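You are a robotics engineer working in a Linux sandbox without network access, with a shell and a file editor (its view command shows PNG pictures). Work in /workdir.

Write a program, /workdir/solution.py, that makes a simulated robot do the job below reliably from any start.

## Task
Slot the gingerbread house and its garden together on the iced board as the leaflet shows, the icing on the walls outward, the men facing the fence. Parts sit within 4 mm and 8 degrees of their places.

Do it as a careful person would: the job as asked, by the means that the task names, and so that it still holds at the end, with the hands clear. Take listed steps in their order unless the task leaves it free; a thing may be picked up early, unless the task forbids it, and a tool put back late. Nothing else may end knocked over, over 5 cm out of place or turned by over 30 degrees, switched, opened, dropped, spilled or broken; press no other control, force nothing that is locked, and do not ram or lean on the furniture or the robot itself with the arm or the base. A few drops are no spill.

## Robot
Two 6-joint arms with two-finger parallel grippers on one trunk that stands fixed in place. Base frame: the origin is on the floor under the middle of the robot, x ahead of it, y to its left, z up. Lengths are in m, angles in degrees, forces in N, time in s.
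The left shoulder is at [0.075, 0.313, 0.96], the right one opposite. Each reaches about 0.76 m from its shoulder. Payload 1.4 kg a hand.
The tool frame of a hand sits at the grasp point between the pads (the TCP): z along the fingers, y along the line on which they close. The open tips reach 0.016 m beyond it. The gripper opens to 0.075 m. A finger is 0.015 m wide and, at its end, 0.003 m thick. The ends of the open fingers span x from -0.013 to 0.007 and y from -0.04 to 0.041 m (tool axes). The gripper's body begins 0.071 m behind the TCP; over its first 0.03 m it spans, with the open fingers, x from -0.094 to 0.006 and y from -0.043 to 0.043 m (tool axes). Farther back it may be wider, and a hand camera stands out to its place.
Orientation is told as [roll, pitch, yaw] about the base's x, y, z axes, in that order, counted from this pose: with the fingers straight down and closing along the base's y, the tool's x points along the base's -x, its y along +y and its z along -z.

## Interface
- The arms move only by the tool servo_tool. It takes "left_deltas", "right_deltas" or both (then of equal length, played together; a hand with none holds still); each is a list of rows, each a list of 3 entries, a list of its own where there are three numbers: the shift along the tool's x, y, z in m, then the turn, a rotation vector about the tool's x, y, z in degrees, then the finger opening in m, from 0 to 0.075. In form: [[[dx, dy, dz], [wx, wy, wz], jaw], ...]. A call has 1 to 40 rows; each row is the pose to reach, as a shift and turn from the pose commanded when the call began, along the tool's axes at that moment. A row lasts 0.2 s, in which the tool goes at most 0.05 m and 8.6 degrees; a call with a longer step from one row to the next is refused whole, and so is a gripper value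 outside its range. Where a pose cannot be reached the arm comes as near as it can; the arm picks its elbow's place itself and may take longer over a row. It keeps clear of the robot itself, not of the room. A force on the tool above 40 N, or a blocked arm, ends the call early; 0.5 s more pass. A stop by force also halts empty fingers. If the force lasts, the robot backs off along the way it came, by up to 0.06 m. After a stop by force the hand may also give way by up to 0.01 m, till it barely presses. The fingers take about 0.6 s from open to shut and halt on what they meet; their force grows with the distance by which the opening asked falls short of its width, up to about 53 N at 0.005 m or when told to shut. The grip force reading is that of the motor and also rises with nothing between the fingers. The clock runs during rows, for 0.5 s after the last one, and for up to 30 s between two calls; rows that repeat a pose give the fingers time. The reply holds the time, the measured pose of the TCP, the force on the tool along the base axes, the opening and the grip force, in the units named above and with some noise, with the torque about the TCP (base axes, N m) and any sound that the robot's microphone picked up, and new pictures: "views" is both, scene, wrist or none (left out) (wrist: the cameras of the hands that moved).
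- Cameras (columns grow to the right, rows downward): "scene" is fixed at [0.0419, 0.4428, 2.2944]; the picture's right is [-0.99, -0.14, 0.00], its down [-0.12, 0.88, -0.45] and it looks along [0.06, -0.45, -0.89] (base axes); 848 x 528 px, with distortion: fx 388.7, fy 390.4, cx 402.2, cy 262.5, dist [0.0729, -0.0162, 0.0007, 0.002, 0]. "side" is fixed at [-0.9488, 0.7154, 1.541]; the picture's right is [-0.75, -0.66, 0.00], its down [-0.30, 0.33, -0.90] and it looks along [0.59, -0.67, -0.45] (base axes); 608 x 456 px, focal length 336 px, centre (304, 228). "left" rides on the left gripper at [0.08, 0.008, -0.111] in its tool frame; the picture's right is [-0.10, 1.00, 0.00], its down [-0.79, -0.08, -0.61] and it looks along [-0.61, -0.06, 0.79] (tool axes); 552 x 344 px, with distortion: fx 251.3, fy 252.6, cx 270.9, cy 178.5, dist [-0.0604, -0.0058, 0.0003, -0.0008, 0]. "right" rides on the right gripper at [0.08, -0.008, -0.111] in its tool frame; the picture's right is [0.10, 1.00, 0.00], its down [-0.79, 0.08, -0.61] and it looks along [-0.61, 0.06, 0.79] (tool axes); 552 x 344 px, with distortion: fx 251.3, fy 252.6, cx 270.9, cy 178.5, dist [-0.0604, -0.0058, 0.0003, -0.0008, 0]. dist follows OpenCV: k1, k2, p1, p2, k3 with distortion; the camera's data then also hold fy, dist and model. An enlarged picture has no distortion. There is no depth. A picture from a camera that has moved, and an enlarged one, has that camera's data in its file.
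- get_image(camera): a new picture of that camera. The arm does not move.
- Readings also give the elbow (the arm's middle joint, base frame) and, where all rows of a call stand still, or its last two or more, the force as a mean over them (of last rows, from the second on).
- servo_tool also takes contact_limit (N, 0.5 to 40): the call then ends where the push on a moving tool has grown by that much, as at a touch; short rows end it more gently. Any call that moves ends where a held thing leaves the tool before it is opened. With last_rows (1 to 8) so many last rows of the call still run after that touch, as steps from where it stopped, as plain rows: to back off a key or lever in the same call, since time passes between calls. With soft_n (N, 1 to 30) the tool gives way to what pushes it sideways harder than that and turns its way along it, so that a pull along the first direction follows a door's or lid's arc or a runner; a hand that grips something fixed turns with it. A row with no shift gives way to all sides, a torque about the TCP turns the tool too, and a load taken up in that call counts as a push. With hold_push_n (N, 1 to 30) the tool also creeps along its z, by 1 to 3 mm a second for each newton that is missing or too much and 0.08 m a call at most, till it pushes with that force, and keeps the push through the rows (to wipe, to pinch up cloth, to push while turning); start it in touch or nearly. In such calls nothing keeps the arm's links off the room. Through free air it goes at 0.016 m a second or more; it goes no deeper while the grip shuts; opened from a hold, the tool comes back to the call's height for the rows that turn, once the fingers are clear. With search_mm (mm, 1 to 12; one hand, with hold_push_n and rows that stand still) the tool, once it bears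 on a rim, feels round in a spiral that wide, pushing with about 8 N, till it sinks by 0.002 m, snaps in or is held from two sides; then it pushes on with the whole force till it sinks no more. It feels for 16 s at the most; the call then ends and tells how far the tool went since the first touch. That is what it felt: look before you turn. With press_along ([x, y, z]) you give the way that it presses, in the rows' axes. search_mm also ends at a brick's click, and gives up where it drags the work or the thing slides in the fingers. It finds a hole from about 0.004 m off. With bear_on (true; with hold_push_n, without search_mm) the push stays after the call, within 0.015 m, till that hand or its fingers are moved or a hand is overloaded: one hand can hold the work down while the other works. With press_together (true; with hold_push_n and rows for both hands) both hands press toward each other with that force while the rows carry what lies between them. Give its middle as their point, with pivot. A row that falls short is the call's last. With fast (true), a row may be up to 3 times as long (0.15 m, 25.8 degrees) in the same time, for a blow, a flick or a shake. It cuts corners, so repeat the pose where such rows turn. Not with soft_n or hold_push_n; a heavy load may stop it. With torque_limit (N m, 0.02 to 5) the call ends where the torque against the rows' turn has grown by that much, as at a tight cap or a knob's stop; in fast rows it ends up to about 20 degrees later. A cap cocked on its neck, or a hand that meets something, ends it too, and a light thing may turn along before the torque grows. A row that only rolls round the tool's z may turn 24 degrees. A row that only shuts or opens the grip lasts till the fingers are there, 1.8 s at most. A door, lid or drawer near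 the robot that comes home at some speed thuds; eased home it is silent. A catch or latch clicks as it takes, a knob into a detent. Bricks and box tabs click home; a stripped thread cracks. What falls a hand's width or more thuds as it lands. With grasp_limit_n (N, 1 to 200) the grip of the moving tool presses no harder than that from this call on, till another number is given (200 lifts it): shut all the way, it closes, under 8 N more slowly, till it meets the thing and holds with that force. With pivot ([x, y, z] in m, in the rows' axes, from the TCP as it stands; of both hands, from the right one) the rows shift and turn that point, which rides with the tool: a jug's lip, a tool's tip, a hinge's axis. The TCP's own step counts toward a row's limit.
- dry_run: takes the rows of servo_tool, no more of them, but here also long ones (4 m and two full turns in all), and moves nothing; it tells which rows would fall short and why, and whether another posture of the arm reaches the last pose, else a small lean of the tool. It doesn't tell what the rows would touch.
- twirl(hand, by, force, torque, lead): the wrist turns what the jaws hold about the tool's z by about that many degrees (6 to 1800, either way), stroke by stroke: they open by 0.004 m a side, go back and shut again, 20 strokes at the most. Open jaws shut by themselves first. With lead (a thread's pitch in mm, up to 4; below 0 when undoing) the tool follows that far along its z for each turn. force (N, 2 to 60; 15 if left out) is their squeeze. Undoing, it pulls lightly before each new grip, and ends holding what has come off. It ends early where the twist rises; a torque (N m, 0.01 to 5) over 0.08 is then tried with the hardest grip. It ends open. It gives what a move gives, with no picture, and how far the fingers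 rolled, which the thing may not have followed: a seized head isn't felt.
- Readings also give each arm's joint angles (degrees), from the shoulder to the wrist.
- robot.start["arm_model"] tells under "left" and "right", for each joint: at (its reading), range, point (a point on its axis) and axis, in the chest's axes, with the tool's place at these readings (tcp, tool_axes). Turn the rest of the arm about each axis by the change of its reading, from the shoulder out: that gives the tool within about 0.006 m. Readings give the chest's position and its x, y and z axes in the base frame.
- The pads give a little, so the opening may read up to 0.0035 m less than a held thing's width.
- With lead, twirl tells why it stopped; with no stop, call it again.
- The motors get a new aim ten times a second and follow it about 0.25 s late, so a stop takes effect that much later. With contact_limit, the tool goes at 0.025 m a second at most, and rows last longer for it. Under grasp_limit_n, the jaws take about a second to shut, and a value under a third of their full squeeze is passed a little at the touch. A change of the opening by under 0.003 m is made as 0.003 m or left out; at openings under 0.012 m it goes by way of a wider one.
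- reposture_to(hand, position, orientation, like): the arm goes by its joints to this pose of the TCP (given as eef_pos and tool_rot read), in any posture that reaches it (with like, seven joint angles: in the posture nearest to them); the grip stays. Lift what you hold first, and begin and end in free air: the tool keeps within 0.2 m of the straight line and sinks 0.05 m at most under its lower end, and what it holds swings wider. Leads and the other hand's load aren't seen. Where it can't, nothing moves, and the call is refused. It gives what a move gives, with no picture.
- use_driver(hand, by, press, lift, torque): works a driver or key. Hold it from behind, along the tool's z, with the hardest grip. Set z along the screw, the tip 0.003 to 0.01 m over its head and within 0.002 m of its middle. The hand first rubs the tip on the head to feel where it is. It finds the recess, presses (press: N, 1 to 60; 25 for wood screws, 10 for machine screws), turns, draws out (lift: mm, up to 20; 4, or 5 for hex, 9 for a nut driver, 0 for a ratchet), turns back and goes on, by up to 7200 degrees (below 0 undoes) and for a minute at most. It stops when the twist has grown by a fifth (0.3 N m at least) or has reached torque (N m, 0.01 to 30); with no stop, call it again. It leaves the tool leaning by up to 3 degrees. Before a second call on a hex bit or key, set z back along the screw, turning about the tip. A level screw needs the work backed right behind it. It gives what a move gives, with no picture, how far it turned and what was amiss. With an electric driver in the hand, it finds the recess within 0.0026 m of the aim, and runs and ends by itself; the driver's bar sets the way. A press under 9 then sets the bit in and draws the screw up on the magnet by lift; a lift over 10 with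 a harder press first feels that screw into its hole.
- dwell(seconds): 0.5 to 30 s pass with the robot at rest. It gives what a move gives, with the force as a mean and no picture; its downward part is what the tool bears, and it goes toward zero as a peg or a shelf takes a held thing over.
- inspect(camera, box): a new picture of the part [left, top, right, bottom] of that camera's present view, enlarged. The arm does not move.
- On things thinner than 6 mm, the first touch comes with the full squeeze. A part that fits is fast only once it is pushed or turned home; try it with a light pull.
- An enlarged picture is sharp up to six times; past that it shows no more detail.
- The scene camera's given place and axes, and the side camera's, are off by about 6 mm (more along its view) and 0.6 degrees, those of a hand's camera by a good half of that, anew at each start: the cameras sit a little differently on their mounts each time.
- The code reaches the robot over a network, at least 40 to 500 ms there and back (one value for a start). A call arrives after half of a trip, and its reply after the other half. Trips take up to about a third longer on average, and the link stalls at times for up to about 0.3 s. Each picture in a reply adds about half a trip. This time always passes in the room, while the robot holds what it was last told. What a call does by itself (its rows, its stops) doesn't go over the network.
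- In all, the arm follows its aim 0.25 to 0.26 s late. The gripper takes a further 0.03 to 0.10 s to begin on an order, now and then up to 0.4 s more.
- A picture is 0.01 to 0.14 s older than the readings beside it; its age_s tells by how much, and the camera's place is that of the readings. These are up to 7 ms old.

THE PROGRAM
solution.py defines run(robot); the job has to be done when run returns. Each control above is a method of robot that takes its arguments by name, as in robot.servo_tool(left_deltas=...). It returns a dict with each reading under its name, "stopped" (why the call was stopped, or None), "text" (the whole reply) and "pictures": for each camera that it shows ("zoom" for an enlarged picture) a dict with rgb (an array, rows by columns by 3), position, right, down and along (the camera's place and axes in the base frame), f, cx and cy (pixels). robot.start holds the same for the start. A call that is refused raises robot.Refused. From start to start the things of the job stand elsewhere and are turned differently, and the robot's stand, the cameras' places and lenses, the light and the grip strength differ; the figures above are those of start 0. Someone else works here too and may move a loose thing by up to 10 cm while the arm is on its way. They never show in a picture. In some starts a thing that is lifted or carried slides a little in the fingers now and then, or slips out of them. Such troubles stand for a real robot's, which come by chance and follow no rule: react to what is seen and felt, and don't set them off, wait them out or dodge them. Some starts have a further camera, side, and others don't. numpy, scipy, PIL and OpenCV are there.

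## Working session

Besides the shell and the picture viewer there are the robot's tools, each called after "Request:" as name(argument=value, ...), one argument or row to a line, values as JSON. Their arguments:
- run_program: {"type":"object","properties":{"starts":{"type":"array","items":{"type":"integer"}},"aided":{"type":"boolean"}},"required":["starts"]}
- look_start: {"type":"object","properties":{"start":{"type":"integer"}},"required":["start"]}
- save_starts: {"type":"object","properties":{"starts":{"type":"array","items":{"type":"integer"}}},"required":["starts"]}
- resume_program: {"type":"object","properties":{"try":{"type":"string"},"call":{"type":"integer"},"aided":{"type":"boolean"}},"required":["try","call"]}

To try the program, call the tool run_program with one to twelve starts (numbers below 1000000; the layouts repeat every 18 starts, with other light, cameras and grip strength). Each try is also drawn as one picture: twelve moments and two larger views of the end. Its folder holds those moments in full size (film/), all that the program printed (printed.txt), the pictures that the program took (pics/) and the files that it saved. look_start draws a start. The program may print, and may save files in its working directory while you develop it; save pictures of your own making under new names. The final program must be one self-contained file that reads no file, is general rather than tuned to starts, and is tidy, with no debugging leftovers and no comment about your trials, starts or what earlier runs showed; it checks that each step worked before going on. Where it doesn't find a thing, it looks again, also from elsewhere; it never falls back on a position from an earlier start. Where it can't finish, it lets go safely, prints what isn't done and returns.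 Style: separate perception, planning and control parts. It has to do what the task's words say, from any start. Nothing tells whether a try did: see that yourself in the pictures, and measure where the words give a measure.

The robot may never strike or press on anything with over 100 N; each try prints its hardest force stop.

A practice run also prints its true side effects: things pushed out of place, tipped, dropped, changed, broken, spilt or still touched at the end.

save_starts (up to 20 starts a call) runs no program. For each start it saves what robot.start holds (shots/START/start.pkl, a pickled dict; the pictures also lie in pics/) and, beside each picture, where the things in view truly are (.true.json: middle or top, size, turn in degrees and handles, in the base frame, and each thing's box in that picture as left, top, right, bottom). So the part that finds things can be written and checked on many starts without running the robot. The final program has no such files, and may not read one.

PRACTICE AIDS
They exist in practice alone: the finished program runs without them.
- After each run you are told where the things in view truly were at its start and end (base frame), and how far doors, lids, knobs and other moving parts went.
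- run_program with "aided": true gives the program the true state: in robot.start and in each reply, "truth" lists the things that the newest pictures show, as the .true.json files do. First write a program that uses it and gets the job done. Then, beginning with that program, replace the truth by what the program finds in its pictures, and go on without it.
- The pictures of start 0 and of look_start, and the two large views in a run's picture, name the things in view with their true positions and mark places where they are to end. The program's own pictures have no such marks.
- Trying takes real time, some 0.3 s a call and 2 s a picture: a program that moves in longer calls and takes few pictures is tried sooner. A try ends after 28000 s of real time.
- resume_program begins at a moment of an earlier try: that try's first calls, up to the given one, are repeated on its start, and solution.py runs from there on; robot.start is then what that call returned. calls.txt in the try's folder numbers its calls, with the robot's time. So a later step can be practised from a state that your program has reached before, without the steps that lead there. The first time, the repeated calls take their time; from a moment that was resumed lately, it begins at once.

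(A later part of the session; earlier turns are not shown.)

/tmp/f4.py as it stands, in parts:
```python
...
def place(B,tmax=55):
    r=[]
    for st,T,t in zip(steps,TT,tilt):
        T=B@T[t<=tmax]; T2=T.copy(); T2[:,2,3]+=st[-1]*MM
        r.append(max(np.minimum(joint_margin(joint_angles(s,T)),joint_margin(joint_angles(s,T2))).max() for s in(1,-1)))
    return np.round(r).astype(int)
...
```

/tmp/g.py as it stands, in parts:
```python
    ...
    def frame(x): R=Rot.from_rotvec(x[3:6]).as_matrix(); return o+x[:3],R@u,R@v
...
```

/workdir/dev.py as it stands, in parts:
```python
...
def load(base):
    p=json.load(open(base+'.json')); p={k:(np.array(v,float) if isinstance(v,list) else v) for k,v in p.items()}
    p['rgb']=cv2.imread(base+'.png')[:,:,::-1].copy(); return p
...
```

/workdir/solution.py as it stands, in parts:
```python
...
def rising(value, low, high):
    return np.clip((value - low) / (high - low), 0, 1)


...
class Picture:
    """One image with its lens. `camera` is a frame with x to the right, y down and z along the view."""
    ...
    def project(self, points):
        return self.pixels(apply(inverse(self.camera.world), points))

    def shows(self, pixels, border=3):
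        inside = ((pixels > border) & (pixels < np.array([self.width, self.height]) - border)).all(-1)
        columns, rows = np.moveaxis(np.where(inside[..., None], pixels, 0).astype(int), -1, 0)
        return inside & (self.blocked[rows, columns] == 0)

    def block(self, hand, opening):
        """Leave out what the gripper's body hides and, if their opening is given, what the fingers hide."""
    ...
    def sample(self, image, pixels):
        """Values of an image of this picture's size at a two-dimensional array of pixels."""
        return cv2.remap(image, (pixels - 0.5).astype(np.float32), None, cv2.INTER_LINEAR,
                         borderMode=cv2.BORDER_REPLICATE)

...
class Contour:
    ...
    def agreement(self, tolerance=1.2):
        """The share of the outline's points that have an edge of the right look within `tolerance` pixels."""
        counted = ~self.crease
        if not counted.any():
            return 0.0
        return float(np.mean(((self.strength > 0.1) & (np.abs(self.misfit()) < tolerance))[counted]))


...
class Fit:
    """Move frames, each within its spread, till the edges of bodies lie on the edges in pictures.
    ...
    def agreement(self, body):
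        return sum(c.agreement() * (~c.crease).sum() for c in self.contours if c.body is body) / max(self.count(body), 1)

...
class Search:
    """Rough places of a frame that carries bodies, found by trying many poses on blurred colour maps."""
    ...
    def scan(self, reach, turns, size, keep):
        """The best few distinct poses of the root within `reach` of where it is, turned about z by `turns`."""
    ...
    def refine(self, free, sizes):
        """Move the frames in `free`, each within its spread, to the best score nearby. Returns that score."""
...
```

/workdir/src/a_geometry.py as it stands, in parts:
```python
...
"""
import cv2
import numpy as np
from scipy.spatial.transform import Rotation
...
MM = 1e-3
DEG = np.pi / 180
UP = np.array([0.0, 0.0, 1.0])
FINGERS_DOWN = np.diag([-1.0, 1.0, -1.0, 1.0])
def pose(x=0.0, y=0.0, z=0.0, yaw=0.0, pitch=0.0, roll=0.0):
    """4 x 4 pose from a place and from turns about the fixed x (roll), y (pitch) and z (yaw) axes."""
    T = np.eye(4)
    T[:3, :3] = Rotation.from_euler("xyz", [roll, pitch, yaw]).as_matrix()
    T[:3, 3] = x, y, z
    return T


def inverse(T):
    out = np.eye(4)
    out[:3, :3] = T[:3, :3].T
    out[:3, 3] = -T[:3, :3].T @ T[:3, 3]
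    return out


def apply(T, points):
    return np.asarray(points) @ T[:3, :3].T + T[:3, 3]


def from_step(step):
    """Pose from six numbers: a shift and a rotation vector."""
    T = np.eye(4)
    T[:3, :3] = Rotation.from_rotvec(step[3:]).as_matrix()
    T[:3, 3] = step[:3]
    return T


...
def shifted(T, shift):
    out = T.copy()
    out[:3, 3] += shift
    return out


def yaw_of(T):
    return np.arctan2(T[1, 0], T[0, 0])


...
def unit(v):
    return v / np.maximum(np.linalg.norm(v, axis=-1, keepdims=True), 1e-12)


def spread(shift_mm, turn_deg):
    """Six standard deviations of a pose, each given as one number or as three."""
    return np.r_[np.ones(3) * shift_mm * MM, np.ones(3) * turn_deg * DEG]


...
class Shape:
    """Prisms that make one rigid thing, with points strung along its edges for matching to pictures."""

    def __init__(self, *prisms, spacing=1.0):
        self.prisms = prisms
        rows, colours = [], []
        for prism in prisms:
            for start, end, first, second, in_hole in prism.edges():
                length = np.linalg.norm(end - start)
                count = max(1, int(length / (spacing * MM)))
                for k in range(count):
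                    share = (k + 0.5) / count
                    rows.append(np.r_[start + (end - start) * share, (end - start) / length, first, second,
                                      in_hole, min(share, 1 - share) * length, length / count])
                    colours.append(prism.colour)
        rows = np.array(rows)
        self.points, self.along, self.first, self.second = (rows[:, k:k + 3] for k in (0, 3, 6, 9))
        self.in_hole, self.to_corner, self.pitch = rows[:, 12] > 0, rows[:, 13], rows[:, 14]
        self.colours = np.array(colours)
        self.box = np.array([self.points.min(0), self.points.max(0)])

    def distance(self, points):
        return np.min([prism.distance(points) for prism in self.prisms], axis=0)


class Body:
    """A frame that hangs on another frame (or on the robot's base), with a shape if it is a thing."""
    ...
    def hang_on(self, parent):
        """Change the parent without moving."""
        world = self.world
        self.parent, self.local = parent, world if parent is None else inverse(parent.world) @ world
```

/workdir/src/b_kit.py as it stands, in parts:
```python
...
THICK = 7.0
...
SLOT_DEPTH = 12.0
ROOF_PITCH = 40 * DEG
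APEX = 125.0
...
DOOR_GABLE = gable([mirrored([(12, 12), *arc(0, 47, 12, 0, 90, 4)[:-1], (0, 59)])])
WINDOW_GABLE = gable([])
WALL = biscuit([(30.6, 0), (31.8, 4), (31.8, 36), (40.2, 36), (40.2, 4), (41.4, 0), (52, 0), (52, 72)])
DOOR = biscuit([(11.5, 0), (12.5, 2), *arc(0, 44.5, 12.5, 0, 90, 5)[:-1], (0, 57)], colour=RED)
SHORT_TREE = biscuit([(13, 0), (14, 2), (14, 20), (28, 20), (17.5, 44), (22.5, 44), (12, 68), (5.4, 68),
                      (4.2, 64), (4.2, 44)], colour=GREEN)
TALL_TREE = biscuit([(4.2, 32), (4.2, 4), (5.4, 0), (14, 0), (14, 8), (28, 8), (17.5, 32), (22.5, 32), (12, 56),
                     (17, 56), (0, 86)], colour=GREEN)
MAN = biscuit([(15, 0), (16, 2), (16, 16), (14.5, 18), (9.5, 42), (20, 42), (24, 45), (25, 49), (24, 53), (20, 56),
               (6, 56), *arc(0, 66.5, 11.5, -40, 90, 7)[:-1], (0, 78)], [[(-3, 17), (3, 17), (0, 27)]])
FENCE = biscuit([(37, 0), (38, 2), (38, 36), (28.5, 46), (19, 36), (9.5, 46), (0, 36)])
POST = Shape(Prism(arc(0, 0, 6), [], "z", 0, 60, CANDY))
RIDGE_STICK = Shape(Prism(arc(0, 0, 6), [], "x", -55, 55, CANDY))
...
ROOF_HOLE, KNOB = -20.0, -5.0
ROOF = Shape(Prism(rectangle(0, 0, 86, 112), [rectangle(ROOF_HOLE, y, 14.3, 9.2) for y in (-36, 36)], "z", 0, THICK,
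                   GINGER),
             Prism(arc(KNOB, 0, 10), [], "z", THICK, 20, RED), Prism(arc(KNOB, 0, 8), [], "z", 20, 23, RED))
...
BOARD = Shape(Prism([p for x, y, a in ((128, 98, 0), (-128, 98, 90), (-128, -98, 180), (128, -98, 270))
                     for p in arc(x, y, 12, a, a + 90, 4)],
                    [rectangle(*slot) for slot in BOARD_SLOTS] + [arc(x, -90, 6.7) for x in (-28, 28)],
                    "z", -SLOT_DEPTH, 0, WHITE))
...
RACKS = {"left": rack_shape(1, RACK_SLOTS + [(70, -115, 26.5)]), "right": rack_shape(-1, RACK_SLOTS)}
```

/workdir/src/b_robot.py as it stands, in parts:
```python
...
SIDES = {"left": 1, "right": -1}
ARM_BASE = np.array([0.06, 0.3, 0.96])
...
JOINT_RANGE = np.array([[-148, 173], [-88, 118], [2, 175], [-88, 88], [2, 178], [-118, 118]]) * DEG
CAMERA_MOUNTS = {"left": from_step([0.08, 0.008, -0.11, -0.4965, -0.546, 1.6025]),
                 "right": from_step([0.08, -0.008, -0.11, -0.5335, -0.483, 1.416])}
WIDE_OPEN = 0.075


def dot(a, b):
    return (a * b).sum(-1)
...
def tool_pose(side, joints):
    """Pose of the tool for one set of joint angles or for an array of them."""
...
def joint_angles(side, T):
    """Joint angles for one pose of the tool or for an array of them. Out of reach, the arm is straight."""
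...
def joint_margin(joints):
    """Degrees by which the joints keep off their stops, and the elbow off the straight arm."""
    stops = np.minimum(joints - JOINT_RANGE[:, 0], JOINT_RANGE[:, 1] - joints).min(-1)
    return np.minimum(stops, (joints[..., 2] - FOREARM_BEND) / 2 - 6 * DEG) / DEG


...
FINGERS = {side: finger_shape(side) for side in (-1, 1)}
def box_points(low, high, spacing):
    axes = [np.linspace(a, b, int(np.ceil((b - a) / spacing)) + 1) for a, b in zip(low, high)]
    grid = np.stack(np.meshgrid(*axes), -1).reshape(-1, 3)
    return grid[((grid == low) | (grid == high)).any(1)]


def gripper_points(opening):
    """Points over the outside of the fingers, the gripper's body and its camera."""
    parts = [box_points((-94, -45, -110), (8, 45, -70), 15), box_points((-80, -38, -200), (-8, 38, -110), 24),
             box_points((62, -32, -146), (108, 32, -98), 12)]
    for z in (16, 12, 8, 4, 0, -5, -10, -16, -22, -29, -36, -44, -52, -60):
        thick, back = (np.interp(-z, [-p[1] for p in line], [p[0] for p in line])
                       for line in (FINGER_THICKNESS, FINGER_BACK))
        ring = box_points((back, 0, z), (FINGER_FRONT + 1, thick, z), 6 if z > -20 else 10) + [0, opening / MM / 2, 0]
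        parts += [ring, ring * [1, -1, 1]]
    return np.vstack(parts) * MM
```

View /workdir/v/a.png

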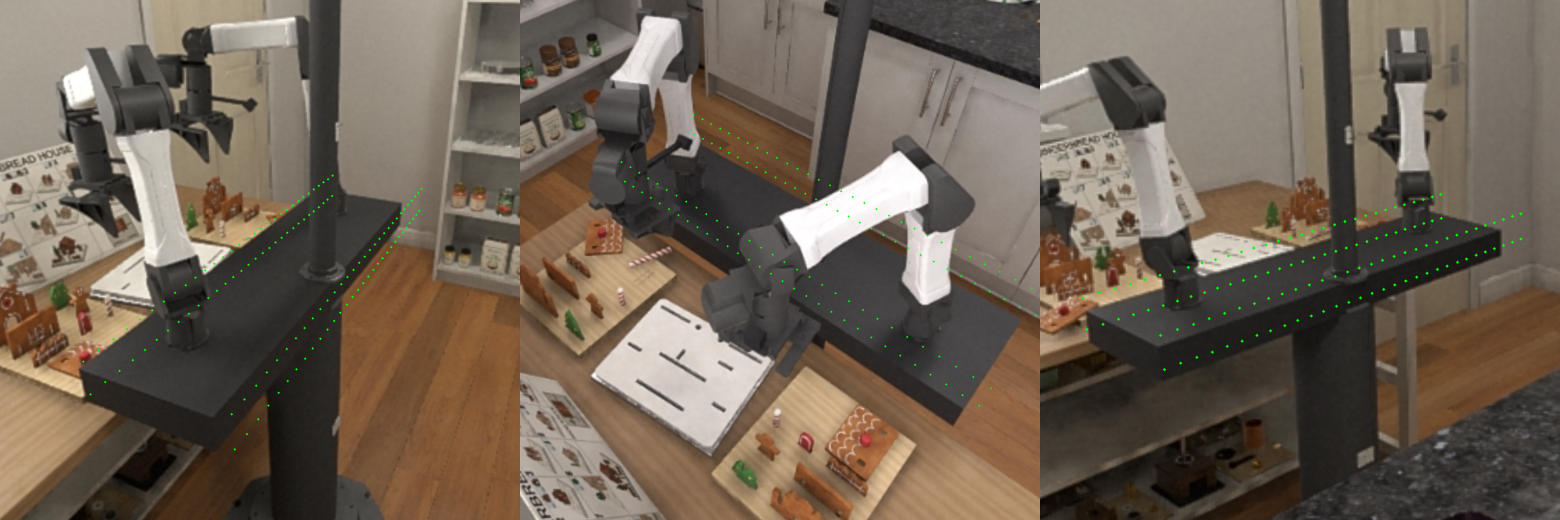

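```bash
cd /workdir && python - <<'E'
s=open('src/a_geometry.py').read()
s=s.replace('''def inverse(T):''','''def placed(x, y, z=0.0, yaw=0.0):
    """The same for a level pose in millimetres and degrees."""
    return pose(x * MM, y * MM, z * MM, yaw * DEG)


def inverse(T):''')
s=s.replace('''def apply(T, points):
    return np.asarray(points) @ T[:3, :3].T + T[:3, 3]
''','''def apply(T, points):
    """Points moved by one pose, or by each of an array of poses."""
    if T.ndim == 2:
        return np.asarray(points) @ T[:3, :3].T + T[:3, 3]
    return points @ T[:, :3, :3].transpose(0, 2, 1) + T[:, None, :3, 3]
''')
s=s.replace('''    out[:3, 3] += shift
''','''    out[..., :3, 3] += shift
''')
s=s.replace('''        self.box = np.array([self.points.min(0), self.points.max(0)])
''','''        self.box = np.array([self.points.min(0), self.points.max(0)])
        self.sparse = self.points[::max(1, len(self.points) // 150)]
''')
open('src/a_geometry.py','w').write(s)
E
cat >> src/b_kit.py <<'E'


class Slab(Body):
    """The board or a rack: it lies loose on the table, its top `height` above it."""

    def __init__(self, name, shape, height):
        super().__init__(name, shape)
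        self.height = height * MM
        self.found = False

    def covers(self, point):
        local = apply(inverse(self.world), point)[:2]
        return bool(((local > self.shape.box[0, :2]) & (local < self.shape.box[1, :2])).all())


class Kind:
    """How one kind of part is held and put in.

    spots: where (x, z) the fingers may take it. width: what is then between them. headings: turns of the hand
    about the part's z. turns: turns about its z that leave the part as it was. It comes down along its z; it is
    clear of everything `rise` above its place, and has to find its opening `entry` above it.
    """

    def __init__(self, shape, spots, width=THICK, headings=(0, 180), tilt=55, turns=(0,), rise=22, entry=SLOT_DEPTH):
        self.shape, self.width, self.rise, self.entry = shape, width * MM, rise * MM, entry * MM
        self.turns = np.array([placed(0, 0, 0, turn) for turn in turns])
        self.grips = np.array([placed(x, 0, z, heading) @ pose(pitch=lean * DEG) @ FINGERS_DOWN
                               for x, z in spots for heading in headings for lean in range(-tilt, tilt + 1, 5)])


class Part(Body):
    """A piece of the kit. `home` is its slot in its hand's rack (None if it lies loose), `goal` its place."""

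    def __init__(self, name, kind, hand, home, goal):
        super().__init__(name, kind.shape)
        self.kind, self.hand, self.goal = kind, hand, goal
        self.home = None if home is None else placed(SIDES[hand] * home[0], home[1], -SLOT_DEPTH)
        self.found = self.fitted = False


def kit_parts():
    """All parts, in the order in which the leaflet puts them together."""
    either_way, any_way, foot = (0, 180), range(0, 360, 15), -SLOT_DEPTH
    wall = Kind(WALL, [(0, 66), (-12, 66), (12, 66)], rise=94, entry=48)
    roof = Kind(ROOF, [(KNOB, 23)], 20, any_way, 40, rise=24, entry=10)
    man, fence = Kind(MAN, [(0, 68)]), Kind(FENCE, [(0, 35)], turns=either_way)
    post = Kind(POST, [(0, 52)], 12, any_way, 30, any_way)
    slope = placed(0, 0, APEX + foot) @ pose(pitch=ROOF_PITCH) @ placed(24.5 - ROOF_HOLE, 0)
    return [
        Part("door gable", Kind(DOOR_GABLE, [(0, 113)]), "left", (0, 0), placed(0, 4, foot)),
        Part("window gable", Kind(WINDOW_GABLE, [(0, 113)]), "right", (0, 0), placed(0, 76, foot, 180)),
        Part("left wall", wall, "left", (0, -60), placed(-40, 40, 0, -90)),
        Part("right wall", wall, "right", (0, -60), placed(40, 40, 0, 90)),
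        Part("door", Kind(DOOR, [(0, 52), (-5, 52), (5, 52)], turns=either_way), "left", (70, -115),
             placed(19, -17, foot, 90)),
        Part("left roof", roof, "left", None, placed(0, 40, 0, 180) @ slope),
        Part("right roof", roof, "right", None, placed(0, 40) @ slope),
        Part("ridge stick", Kind(RIDGE_STICK, [(0, 10)], 12, tilt=30, turns=either_way, rise=20, entry=0), "right",
             None, placed(0, 40, APEX + foot + 7, 90)),
        Part("short tree", Kind(SHORT_TREE, [(0, 48)], turns=either_way), "left", (115, 0), placed(-108, 35, foot)),
        Part("tall tree", Kind(TALL_TREE, [(0, 76)], turns=either_way, rise=66, entry=32), "right", (115, 0),
             placed(-108, 35, 0, 90)),
        Part("left man", man, "left", (115, -60), placed(-70, -45, foot)),
        Part("right man", man, "right", (115, -60), placed(108, 20, foot)),
        Part("left fence", fence, "left", (-15, -115), placed(-88, -90, foot)),
        Part("right fence", fence, "right", (-15, -115), placed(88, -90, foot)),
        Part("left post", post, "left", (135, -115), placed(-28, -90, foot)),
        Part("right post", post, "right", (135, -115), placed(28, -90, foot))]
E
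cat > src/f_control.py <<'E'


# ======================================================================================
# Control
# ======================================================================================

FRICTION = np.array([0.36, 1.0, 0.87, 0.75, 0.75, 0.68]) * DEG
SAG = np.array([0, 0.11, 0.12, 0.05, 0, 0]) * DEG
BACKLASH = np.array([0.16, 0.07, 0.03, 0.08, 0.1, 0.1]) * DEG
GRIP_FORCE = 25


class Setback(Exception):
    """A step did not work out."""


class Arm:
    """One arm. Goals are true poses of the tool; joint offsets, backlash and friction are allowed for here."""

    def __init__(self, robot, name):
        self.robot, self.name, self.side = robot, name, SIDES[name]
        self.tool = Body(name)
        self.camera = Body("camera", None, CAMERA_MOUNTS[name], self.tool)
        self.hold = Body("hold", None, None, self.tool)
        self.offsets, self.residual = np.zeros(6), np.eye(4)
        self.play = np.zeros(6)
        self.lag = np.array([-FRICTION, FRICTION]) - SAG
        self.motors = joint_angles(self.side, self._reported(robot.start))
        self.command, self.jaw, self.load = None, WIDE_OPEN, None
        self.read(robot.start)

    @property
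    def links(self):
        return self.motors - self.play

    @property
    def joints(self):
        return self.links + self.offsets

    def _reported(self, reply):
        roll, pitch, yaw = np.array(reply[self.name + "_tool_rot"]) * DEG
        return pose(*reply[self.name + "_eef_pos"], yaw, pitch, roll) @ FINGERS_DOWN

    def _turn_motors(self, motors):
        self.play = np.clip(self.play + motors - self.motors, -BACKLASH, BACKLASH)
        self.motors = motors

    def read(self, reply):
        self._turn_motors(joint_angles(self.side, self._reported(reply)))
        self.opening = reply[self.name + "_grip_width"]
        self.reckon()

    def reckon(self):
        """Set the tool's pose from the joints and from what the last picture showed."""
        self.tool.local = tool_pose(self.side, self.joints) @ self.residual

    def solve(self, T):
        """Joint angles for one pose of the tool or for an array of them."""
        return joint_angles(self.side, T @ inverse(self.residual))

    def margin(self, joints):
        return np.minimum(joint_margin(joints - self.offsets), joint_margin(joints) + 3)

    def within_range(self, joints):
        return np.clip(joints, *(JOINT_RANGE + [3 * DEG, -3 * DEG] + self.offsets[:, None]).T)

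    def _take_command(self):
        """Rows count from the commanded pose, so make that known: command the pose at which the arm is."""
        self.command = self.motors - SAG
        T = tool_pose(self.side, self.command)
        angles = Rotation.from_matrix((T @ FINGERS_DOWN)[:3, :3]).as_euler("xyz", degrees=True)
        try:
            self.read(self.robot.reposture_to(hand=self.name, position=T[:3, 3].tolist(), orientation=angles.tolist()))
        except self.robot.Refused:
            pass

    def _send(self, commands):
        """Play joint commands, a row each, or more rows where a step is too long for one."""
        if self.command is None:
            self._take_command()
        rows = [self.command]
        for command in np.clip(commands, *(JOINT_RANGE + [0.5 * DEG, -0.5 * DEG]).T):
            step = gap(*tool_pose(self.side, np.array([rows[-1], command])))
            count = 1 + int(max(np.linalg.norm(step[:3]) / 0.044, np.linalg.norm(step[3:]) / (7.6 * DEG)))
            rows += list(np.linspace(rows[-1], command, count + 1)[1:])
        for first in range(1, len(rows), 40):
            origin, *poses = tool_pose(self.side, np.array(rows[first - 1:first + 40]))
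            deltas = [[step[:3].tolist(), (step[3:] / DEG).tolist(), self.jaw]
                      for step in (gap(origin, T) for T in poses)]
            reply = self.robot.servo_tool(**{self.name + "_deltas": deltas}, views="none", grasp_limit_n=GRIP_FORCE)
            if reply["stopped"] or "short" in reply["text"]:
                self.command = None
                self.read(reply)
                raise Setback(f"the {self.name} arm stopped ({reply['stopped'] or 'it fell short'})")
        self.command = rows[-1]
        return reply

    def follow(self, path):
        """Pass through joint angles, a row each. Returns the way (-1 to 1) in which each joint turned last."""
        way, last, motors, commands = np.zeros(6), self.joints, [], []
        for joints in path:
            way = np.clip(way + (joints - last) / (0.1 * DEG), -1, 1)
            motors.append(joints - self.offsets + BACKLASH * way + self.play * (1 - np.abs(way)))
            commands.append(motors[-1] + self.lag.mean(0) + way * (self.lag[1] - self.lag[0]) / 2)
            last = joints
        reply = self._send(commands + commands[-1:])
        for passed in motors[:-2]:
            self._turn_motors(passed)
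        self.read(reply)
        return way

    def line(self, *goals, pace=0.012):
        """Go straight from goal to goal, `pace` metres in a row."""
        poses = [self.tool.world]
        for goal in goals:
            start = poses[-1]
            step = gap(start, goal)
            count = 1 + int(max(np.linalg.norm(step[:3]), np.linalg.norm(step[3:]) * 0.12) / pace)
            poses += [start @ from_step(step * k / count) for k in range(1, count + 1)]
        return self.follow(self.within_range(self.solve(np.array(poses[1:]))))

    def settle(self, goal, points, tolerance, tries=4):
        """In free air, bring points that ride on the tool to their places at `goal`, learning the joints' lag."""
        for _ in range(tries):
            if np.linalg.norm(apply(goal, points) - apply(self.tool.world, points), axis=1).max() < tolerance:
                break
            way = self.line(goal)
            for row, sign in enumerate((-1, 1)):
                seen = np.clip(self.command - self.motors, *(sign * FRICTION + [[-1.2 * DEG], [1.2 * DEG]]))
                self.lag[row] += np.where(way == sign, 0.8 * (seen - self.lag[row]), 0)

    def relax(self):
        """Stop pushing on whatever the hand touches."""
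        self.follow([self.joints])

    def set_jaw(self, opening):
        self.jaw = float(opening)
        self.read(self._send([self.motors + self.lag.mean(0)] * 2))
E
cat > src/d_world.py <<'E'


class Estimator:
    """Kalman filter over the arms' joint offsets, the table's height, and the places of the board and the racks."""

    ARM_NOISE = spread(1.3, 0.25)

    def __init__(self, arms, slabs):
        self.arms, self.slabs = arms, slabs
        self.rows = {arm: slice(1 + 6 * k, 7 + 6 * k) for k, arm in enumerate(arms)}
        self.rows.update({slab: slice(13 + 3 * k, 16 + 3 * k) for k, slab in enumerate(slabs)})
        self.state = np.r_[TABLE_HEIGHT, np.zeros(12 + 3 * len(slabs))]
        self.covariance = np.diag(np.r_[0.015, np.full(12, 3 * DEG), np.zeros(3 * len(slabs))] ** 2)

    @property
    def table(self):
        return self.state[0]

    def _slab_pose(self, state, slab):
        x, y, yaw = state[self.rows[slab]]
        return pose(x, y, state[0] + slab.height, yaw)

    def _expect(self, state, arm, slab):
        """The tool's pose in the slab's frame, and its slopes by the state."""
        poses = [inverse(self._slab_pose(trial, slab)) @ tool_pose(arm.side, arm.links + trial[self.rows[arm]])
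                 for trial in np.vstack([state, state + 1e-5 * np.eye(len(state))])]
        return poses[0], np.array([gap(poses[0], T) for T in poses[1:]]).T / 1e-5

    def doubt(self, arm, slab):
        """Six standard deviations of the tool's pose relative to the slab."""
        slopes = self._expect(self.state, arm, slab)[1]
        return np.sqrt(np.diag(slopes @ self.covariance @ slopes.T) + self.ARM_NOISE ** 2)

    def loosen(self, slab, shift, turn):
        """The slab is about where its body is now, but may have moved by so much more."""
        rows = self.rows[slab]
        self.state[rows] = *slab.local[:2, 3], yaw_of(slab.local)
        self.covariance[rows, rows] += np.diag([shift, shift, turn]) ** 2

    def update(self, arm, slab, covariance):
        """Take in the tool's pose relative to the slab, as a picture has just shown it."""
        seen = inverse(slab.world) @ arm.tool.world
        noise = covariance + np.diag(self.ARM_NOISE ** 2)
        state = self.state
        for number in range(4):
            expected, slopes = self._expect(state, arm, slab)
            surprise = gap(expected, seen) + slopes @ (state - self.state)
            weight = np.linalg.inv(slopes @ self.covariance @ slopes.T + noise)
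            if number == 0 and surprise @ weight @ surprise > 22:
                self.loosen(slab, 0.03, 0.2)
                state = self.state
                continue
            gain = self.covariance @ slopes.T @ weight
            state = self.state + gain @ surprise
        self.state, self.covariance = state, self.covariance - gain @ slopes @ self.covariance
        for each in self.slabs:
            each.local = self._slab_pose(state, each)
        for each in self.arms:
            each.offsets = state[self.rows[each]]
            each.residual = inverse(tool_pose(arm.side, arm.joints)) @ slab.world @ seen if each is arm else np.eye(4)
            each.reckon()


class World:
    """What the robot knows of the things on the table."""

    def __init__(self, arms):
        self.arms = arms
        self.board = Slab("board", BOARD, 24)
        self.racks = {hand: Slab(hand + " rack", RACKS[hand], 17) for hand in SIDES}
        self.slabs = [self.board, *self.racks.values()]
        self.parts = kit_parts()
        for part in self.parts:
            if part.home is not None:
                part.parent, part.local = self.racks[part.hand], part.home
        self.estimator = Estimator(list(arms.values()), self.slabs)
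        self.back = np.inf

    @property
    def table(self):
        return self.estimator.table

    def scene(self):
        return [body for body in self.slabs + self.parts if body.found]

    def group(self, slab):
        """The slab and the parts that stand in it."""
        return [slab, *(part for part in self.parts if part.parent is slab and (part.fitted or part.home is not None))]

    def support(self, point):
        """The slab under a point, or None."""
        return next((slab for slab in self.slabs if slab.found and slab.covers(point)), None)

    def floor(self, point):
        slab = self.support(point)
        return self.table + (slab.height if slab else 0)


class Eyes:
    """Takes pictures with the hands' cameras and brings the world up to date with them."""

    def __init__(self, robot, world):
        self.robot, self.world = robot, world
        self.balance = {arm: np.ones(3) for arm in world.arms.values()}
        self.latest = {}

    def picture(self, arm):
        reply = self.robot.get_image(camera=arm.name)
        self.latest[arm] = self._develop(arm, reply["pictures"][arm.name])
        return self.latest[arm]

    def enlarged(self, arm, points):
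        """An enlarged picture of the part of the view that holds the points."""
        whole = self.latest[arm]
        size, pixels = np.array([whole.width, whole.height]), whole.project(points)
        pixels = np.clip(pixels, 0, size)
        half = size * np.clip(((np.ptp(pixels, axis=0) + 30) / size).max(), 0.22, 0.6) / 2
        centre = np.clip((pixels.min(0) + pixels.max(0)) / 2, half, size - half)
        reply = self.robot.inspect(camera=arm.name, box=[int(v) for v in (*(centre - half), *(centre + half))])
        return self._develop(arm, reply["pictures"]["zoom"])

    def _develop(self, arm, data):
        picture = Picture(data, arm.camera, self.balance[arm])
        picture.block(arm.tool, arm.opening)
        return picture

    def calibrate(self, arm):
        """Find how the camera sits on the hand from the open fingers in the first picture."""
        picture = self.latest[arm] = Picture(self.robot.start["pictures"][arm.name], arm.camera)
        fingers = [Body("finger", FINGERS[side], pose(y=side * arm.opening / 2), arm.tool) for side in (-1, 1)]
        free = {arm.camera: spread(np.array([2.2, 2.2, 5]), 0.2)}
        picture.block(arm.tool, None)
        Search(picture, arm.tool, fingers, fingers).refine(free, [3 * MM, 1.5 * MM])
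        Fit([picture], fingers, free, fingers, (5, 3, 2, 2), {arm.camera: CAMERA_MOUNTS[arm.name]})
        picture.block(arm.tool, arm.opening)

    def balance_on_board(self, arm):
        """Take the board's icing in the latest picture for white."""
        picture, grid = self.latest[arm], box_points((-0.1, -0.07, 0), (0.1, 0.07, 0), 0.01)
        pixels = picture.project(apply(self.world.board.world, grid))
        white = np.median(picture.sample(picture.rgb, pixels[picture.shows(pixels)][None])[0], axis=0)
        self.balance[arm] = self.balance[arm] * white.mean() / white

    def _fit_slab(self, arm, slab, pictures, free, sizes):
        """Fit a slab and what stands in it, after a rough search at these sizes. Returns its quality and the fit."""
        bodies = self.world.group(slab)
        scene = list({*self.world.scene(), *bodies})
        expected = {node: node.local for node in free}
        if sizes:
            Search(pictures[0], slab, bodies, scene, 240).refine(free, np.array(sizes) * MM)
        fit = Fit(pictures, bodies, free, scene, expected=expected)
        counts = np.array([fit.count(body) for body in bodies])
        return counts @ [fit.agreement(body) for body in bodies] / (counts.sum() + 15), fit

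    def _accept(self, arm, slab, fit):
        self.world.estimator.update(arm, slab, fit.covariance[:6, :6])
        for body in self.world.group(slab):
            body.found = True

    def track(self, arm, slab):
        """Find a slab in the latest picture, near where it was. Returns whether it is there."""
        doubt = self.world.estimator.doubt(arm, slab)
        trials = []
        for factor, sizes in ((2, ()), (2, (6, 3)), (4, (12, 6, 3))):
            quality, fit = self._fit_slab(arm, slab, [self.latest[arm]], {arm.tool: factor * doubt}, sizes)
            trials.append((quality, fit, arm.tool.local))
            arm.reckon()
            if quality > 0.76:
                break
        quality, fit, tool = max(trials, key=lambda trial: trial[0])
        if quality > 0.62:
            arm.tool.local = tool
            self._accept(arm, slab, fit)
        return quality > 0.62

    def find(self, arm, slab, reach, turn):
        """Search the latest picture for a slab, so far from where it is thought to be and turned by so much."""
        picture, before, bodies = self.latest[arm], slab.local, self.world.group(slab)
        turns = np.arange(-turn, turn + 1e-6, 12 * DEG)
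        trials = []
        for start in Search(picture, slab, bodies, bodies).scan(reach, turns, 15 * MM, 4):
            slab.local = start
            quality, fit = self._fit_slab(arm, slab, [picture], {arm.tool: spread(20, 4)}, (12, 6, 3))
            trials.append((quality, fit, arm.tool.local, start))
            arm.reckon()
        quality, fit, tool, start = max(trials, key=lambda trial: trial[0], default=(0, None, None, None))
        slab.local = before
        if quality > 0.62:
            slab.local, arm.tool.local = start, tool
            self.world.estimator.loosen(slab, 0.1, 0.5)
            self._accept(arm, slab, fit)
        return quality > 0.62

    def locate(self, arm, slab):
        """Take a picture and find a slab in it, also if it has been moved."""
        self.picture(arm)
        return self.track(arm, slab) or self.find(arm, slab, 0.135, 36 * DEG)

    def _fit_loose(self, pictures, part, sizes):
        """Fit a part that lies on something, perhaps aslant. Returns the quality of the fit."""
        scene = list({*self.world.scene(), part})
        free = {part: spread(np.array([8, 8, 5]), np.array([4, 4, 8]))}
        if part.shape is RIDGE_STICK:
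            free[part][3] = 0
        Search(pictures[0], part, [part], scene).refine(free, np.array(sizes) * MM)
        fit = Fit(pictures, [part], free, scene)
        return fit.agreement(part) * fit.count(part) / (fit.count(part) + 10)

    def _lay_flat(self, part, T):
        part.parent = None
        part.local = pose(*T[:2, 3], self.world.floor(T[:3, 3]) - part.shape.box[0, 2], yaw_of(T))

    def find_loose(self, arm, part, centre, reach):
        """Search the latest picture for a roof or for the ridge stick. Returns whether it is there."""
        picture, before = self.latest[arm], (part.parent, part.local)
        others = [other.world[:3, 3] for other in self.world.scene() if other is not part and other.shape is part.shape]
        self._lay_flat(part, pose(*centre))
        trials = []
        for start in Search(picture, part, [part], [part]).scan(reach, np.arange(0, 180, 10) * DEG, 7 * MM, 4):
            for turn in (0, 180)[:3 - len(part.kind.turns)]:
                self._lay_flat(part, start @ placed(0, 0, 0, turn))
                quality = self._fit_loose([picture], part, (6, 3))
                if all(np.linalg.norm(part.world[:3, 3] - other) > 0.04 for other in others):
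                    trials.append((quality, part.local))
        quality, best = max(trials, key=lambda trial: trial[0], default=(0, None))
        if quality < 0.55:
            part.parent, part.local = before
            return False
        part.local, part.found = best, True
        part.hang_on(self.world.support(best[:3, 3]))
        return True

    def refit(self, arm, part, spreads, enlarge=True):
        """Refine the pose of a part that is not held, in the latest picture. Returns the quality of the fit."""
        pictures, scene, expected = [self.latest[arm]], self.world.scene(), {part: part.local}
        fit = Fit(pictures, [part], {part: spreads}, scene)
        if enlarge:
            pictures.append(self.enlarged(arm, apply(part.world, part.shape.sparse)))
            fit = Fit(pictures, [part], {part: spreads}, scene, (6, 4, 3, 2), expected)
        return fit.agreement(part) * fit.count(part) / (fit.count(part) + 5)

    def align(self, arm, part, goal):
        """From a picture and an enlarged one, find the board and how the part sits in the fingers."""
        board = self.world.board
        if not self.locate(arm, board):
            return False
        slip = spread(np.array([2, 0.7, 2]), np.array([0.8, 2, 0.8]))
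        pictures, scene, expected = [self.latest[arm]], self.world.scene(), {arm.hold: arm.hold.local}
        Fit(pictures, [part], {arm.hold: slip}, scene)
        lower = part.shape.sparse[part.shape.sparse[:, 2] < part.shape.box[0, 2] + 0.03]
        pictures.append(self.enlarged(arm, np.vstack([apply(part.world, lower),
                                                      apply(shifted(goal, UP * part.kind.entry), lower)])))
        fit = Fit(pictures, [part, *self.world.group(board)], {arm.tool: spread(2, 0.5), arm.hold: slip}, scene,
                  (6, 4, 3, 2), expected)
        arm.residual = inverse(tool_pose(arm.side, arm.joints)) @ arm.tool.local
        return fit.agreement(part) > 0.4
E
cat > src/e_planning.py <<'E'


# ======================================================================================
# Planning
# ======================================================================================

TRUNK_FRONT = 0.15
TRAVEL_ROOM = 0.025


class Planner:
    """Chooses grips, viewpoints and routes that the arms can reach and that keep clear of everything."""

    def __init__(self, world):
        self.world = world

    def room(self, points, skip=()):
        """How far each point is from the nearest thing, the table or the edge of the work area; 4 cm at most."""
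        world, flat = self.world, points.reshape(-1, 3)
        height = flat[:, 2] - world.table
        room = np.min([height, flat[:, 0] - TRUNK_FRONT, world.back + height / 4 - flat[:, 0]], axis=0).clip(max=0.04)
        for body in world.scene():
            if body not in skip:
                local, (low, high) = apply(inverse(body.world), flat), body.shape.box
                outside = np.maximum(low - local, local - high)
                near = np.flatnonzero((outside < room[:, None]).all(1))
                if len(near):
                    distance = outside[near].max(1) if isinstance(body, Slab) else body.shape.distance(local[near])
                    room[near] = np.minimum(room[near], distance)
        return room.reshape(points.shape[:-1])

    def _clear(self, T, opening, lift, skip):
        """The least room that a hand has at a pose and on its way from there along `lift`."""
        poses = shifted(np.array([T] * 3), np.outer([0, 0.4, 1], lift))
        return self.room(apply(poses, gripper_points(opening)), skip).min()

    @staticmethod
    def reach_down(part):
        """How high above its grip the hand is clear of a part that it is about to take."""
        return part.shape.box[1, 2] - part.kind.grips[0, 2, 3] + 0.022

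    def choose_grip(self, arm, part, goals):
        """The best grip for taking the part and putting it at one of the goals: (score, grip, goal, opening)."""
        kind, grips = part.kind, part.kind.grips
        picks = part.world @ grips
        pick_lift = UP * self.reach_down(part)
        pick_margin = np.minimum(arm.margin(arm.solve(picks)), arm.margin(arm.solve(shifted(picks, pick_lift))) + 3)
        places = goals[:, None] @ grips
        rise = goals[0, :3, 2] * kind.rise
        place_margin = np.minimum(arm.margin(arm.solve(places)), arm.margin(arm.solve(shifted(places, rise))))
        margin = np.minimum(pick_margin, place_margin)
        lean = np.arccos(-grips[:, 2, 2]) / DEG
        travel = np.abs(arm.solve(places) - arm.solve(picks)).sum(-1)
        score = np.minimum(margin, 16) - 0.12 * lean - 300 * np.abs(grips[:, 0, 3] - grips[0, 0, 3]) - 0.5 * travel
        openings, best = {}, None
        for goal, grip in zip(*np.unravel_index(np.argsort(-score, axis=None), score.shape)):
            if margin[goal, grip] < 2 or (best and score[goal, grip] < best[0]):
                continue
            if grip not in openings:
                openings[grip] = next((kind.width + more for more in (0.024, 0.016, 0.01)
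                                       if self._clear(picks[grip], kind.width + more, pick_lift, [part]) > 0.0015), None)
            if openings[grip]:
                room = self._clear(places[goal, grip], kind.width + RELEASE, rise, [part])
                value = score[goal, grip] - 1500 * max(0.006 - room, 0) * (part.shape is not RIDGE_STICK)
                if room > -0.002 * (part.shape is RIDGE_STICK) and (not best or value > best[0]):
                    best = value, grips[grip], goals[goal], openings[grip]
        return best

    def choose_view(self, arm, lens, points, distance, used=()):
        """Joint angles from which the camera sees most of the points, from about this distance and a new side."""
        random, count = np.random.default_rng(len(used)), 4000
        angles = random.uniform([-12, -55, -180], [12, 25, 180], (count, 3))
        poses = np.array([FINGERS_DOWN] * count)
        poses[:, :3, :3] = Rotation.from_euler("xyz", angles, degrees=True).as_matrix() @ FINGERS_DOWN[:3, :3]
        rays = unit(random.uniform([-0.4, -0.5, 1], [0.4, -0.1, 1], (count, 3))) * distance
        aims = apply(arm.camera.local, rays * random.uniform(0.85, 1.2, (count, 1)))
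        poses[:, :3, 3] = points.mean(0) - (poses[:, :3, :3] @ aims[..., None])[..., 0]
        joints = arm.solve(poses)
        reached = arm.margin(joints) > 6
        poses, joints = poses[reached], joints[reached]
        cameras = poses @ arm.camera.local
        sight = unit(points.mean(0) - cameras[:, :3, 3])
        score = lens.shows(lens.pixels(apply(np.linalg.inv(cameras), points)), 15).mean(1)
        score += -0.35 * sight[:, 2] - 0.03 * np.abs(joints - arm.joints).sum(1)
        for earlier in used:
            score -= 0.5 * rising(sight @ unit(points.mean(0) - earlier), np.cos(25 * DEG), 1)
        hand = self.hand_points(arm)
        for index in np.argsort(-score)[:300]:
            if self.room(apply(poses[index], hand)).min() > 0.03:
                return joints[index]
        raise Setback("there is no place to look from")

    @staticmethod
    def hand_points(arm):
        """Points over the gripper and over what it holds, in the tool's frame."""
        points = gripper_points(max(arm.jaw, arm.opening))[::2]
        if arm.load is None:
            return points
        return np.vstack([points, apply(arm.hold.local @ arm.load.local, arm.load.shape.sparse)])

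    def route(self, arm, goal):
        """Joint angles, a set for each row, that lead to the goal over everything in the way."""
        ends, points = np.array([arm.joints, goal]), self.hand_points(arm)
        skip = [arm.load]
        poses = tool_pose(arm.side, ends)
        at_ends = apply(poses, points)
        room_at_ends = self.room(at_ends, skip)
        lifts = sorted(((a, b) for a in (0, 0.04, 0.09, 0.15) for b in (0, 0.04, 0.09, 0.15)), key=sum)
        best = -np.inf, None
        for lift in lifts:
            over = arm.within_range(joint_angles(arm.side, shifted(poses, np.outer(lift, UP))))
            path = self._rows(arm, [ends[0], *over, ends[1]])
            along = apply(tool_pose(arm.side, np.vstack([path, (path[1:] + path[:-1]) / 2])), points)
            wanted = (room_at_ends[:, None] + 0.3 * np.linalg.norm(along - at_ends[:, None], axis=-1)).min(0)
            slack = (self.room(along, skip) - np.minimum(wanted, TRAVEL_ROOM)).min()
            if slack > best[0]:
                best = slack, path
            if slack > -0.002:
                break
        if best[0] < -0.018:
            raise Setback("there is no clear way")
        return best[1]

    @staticmethod
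    def _rows(arm, corners):
        rows = []
        for start, end in zip(corners, corners[1:]):
            poses = tool_pose(arm.side, np.linspace(start, end, 9))
            steps = np.array([gap(A, B) for A, B in zip(poses, poses[1:])])
            count = 8 * max(np.linalg.norm(steps[:, :3], axis=1).max() / 0.03,
                            np.linalg.norm(steps[:, 3:], axis=1).max() / (6.5 * DEG))
            rows += list(np.linspace(start, end, int(count + 0.95) + 1)[1:])
        return np.array(rows + [corners[-1]])
E
python - <<'E'
s=open('/workdir/src/b_robot.py').read()
s=s.replace("WIDE_OPEN = 0.075\n","WIDE_OPEN = 0.075\nRELEASE = 0.009\nTABLE_HEIGHT = ARM_BASE[2] - 0.22\n")
s=s.replace("def gripper_points(opening):","@functools.lru_cache\ndef gripper_points(opening):")
open('/workdir/src/b_robot.py','w').write(s)
s=open('/workdir/src/a_geometry.py').read()
s=s.replace("import cv2\n","import functools\n\nimport cv2\n")
open('/workdir/src/a_geometry.py','w').write(s)
E
grep -n "get_image\|inspect" explib.py runs/010_start0/solution.py | head -5
```

```text
explib.py:14:    r=robot.inspect(camera=hand,box=[int(u-w/2),int(v-h/2),int(u+w/2),int(v+h/2)]); save(name,r['pictures']['zoom']); return r
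runs/010_start0/solution.py:56:    r=robot.inspect(camera=hand,box=[int(u-w/2),int(v-h/2),int(u+w/2),int(v+h/2)]); save(name,r['pictures']['zoom']); return r
runs/010_start0/solution.py:93:        a=A[h]; a.gj(p,o,hold=3); r=robot.get_image(camera=h); pic=r['pictures'][h]; save(n,pic)
```

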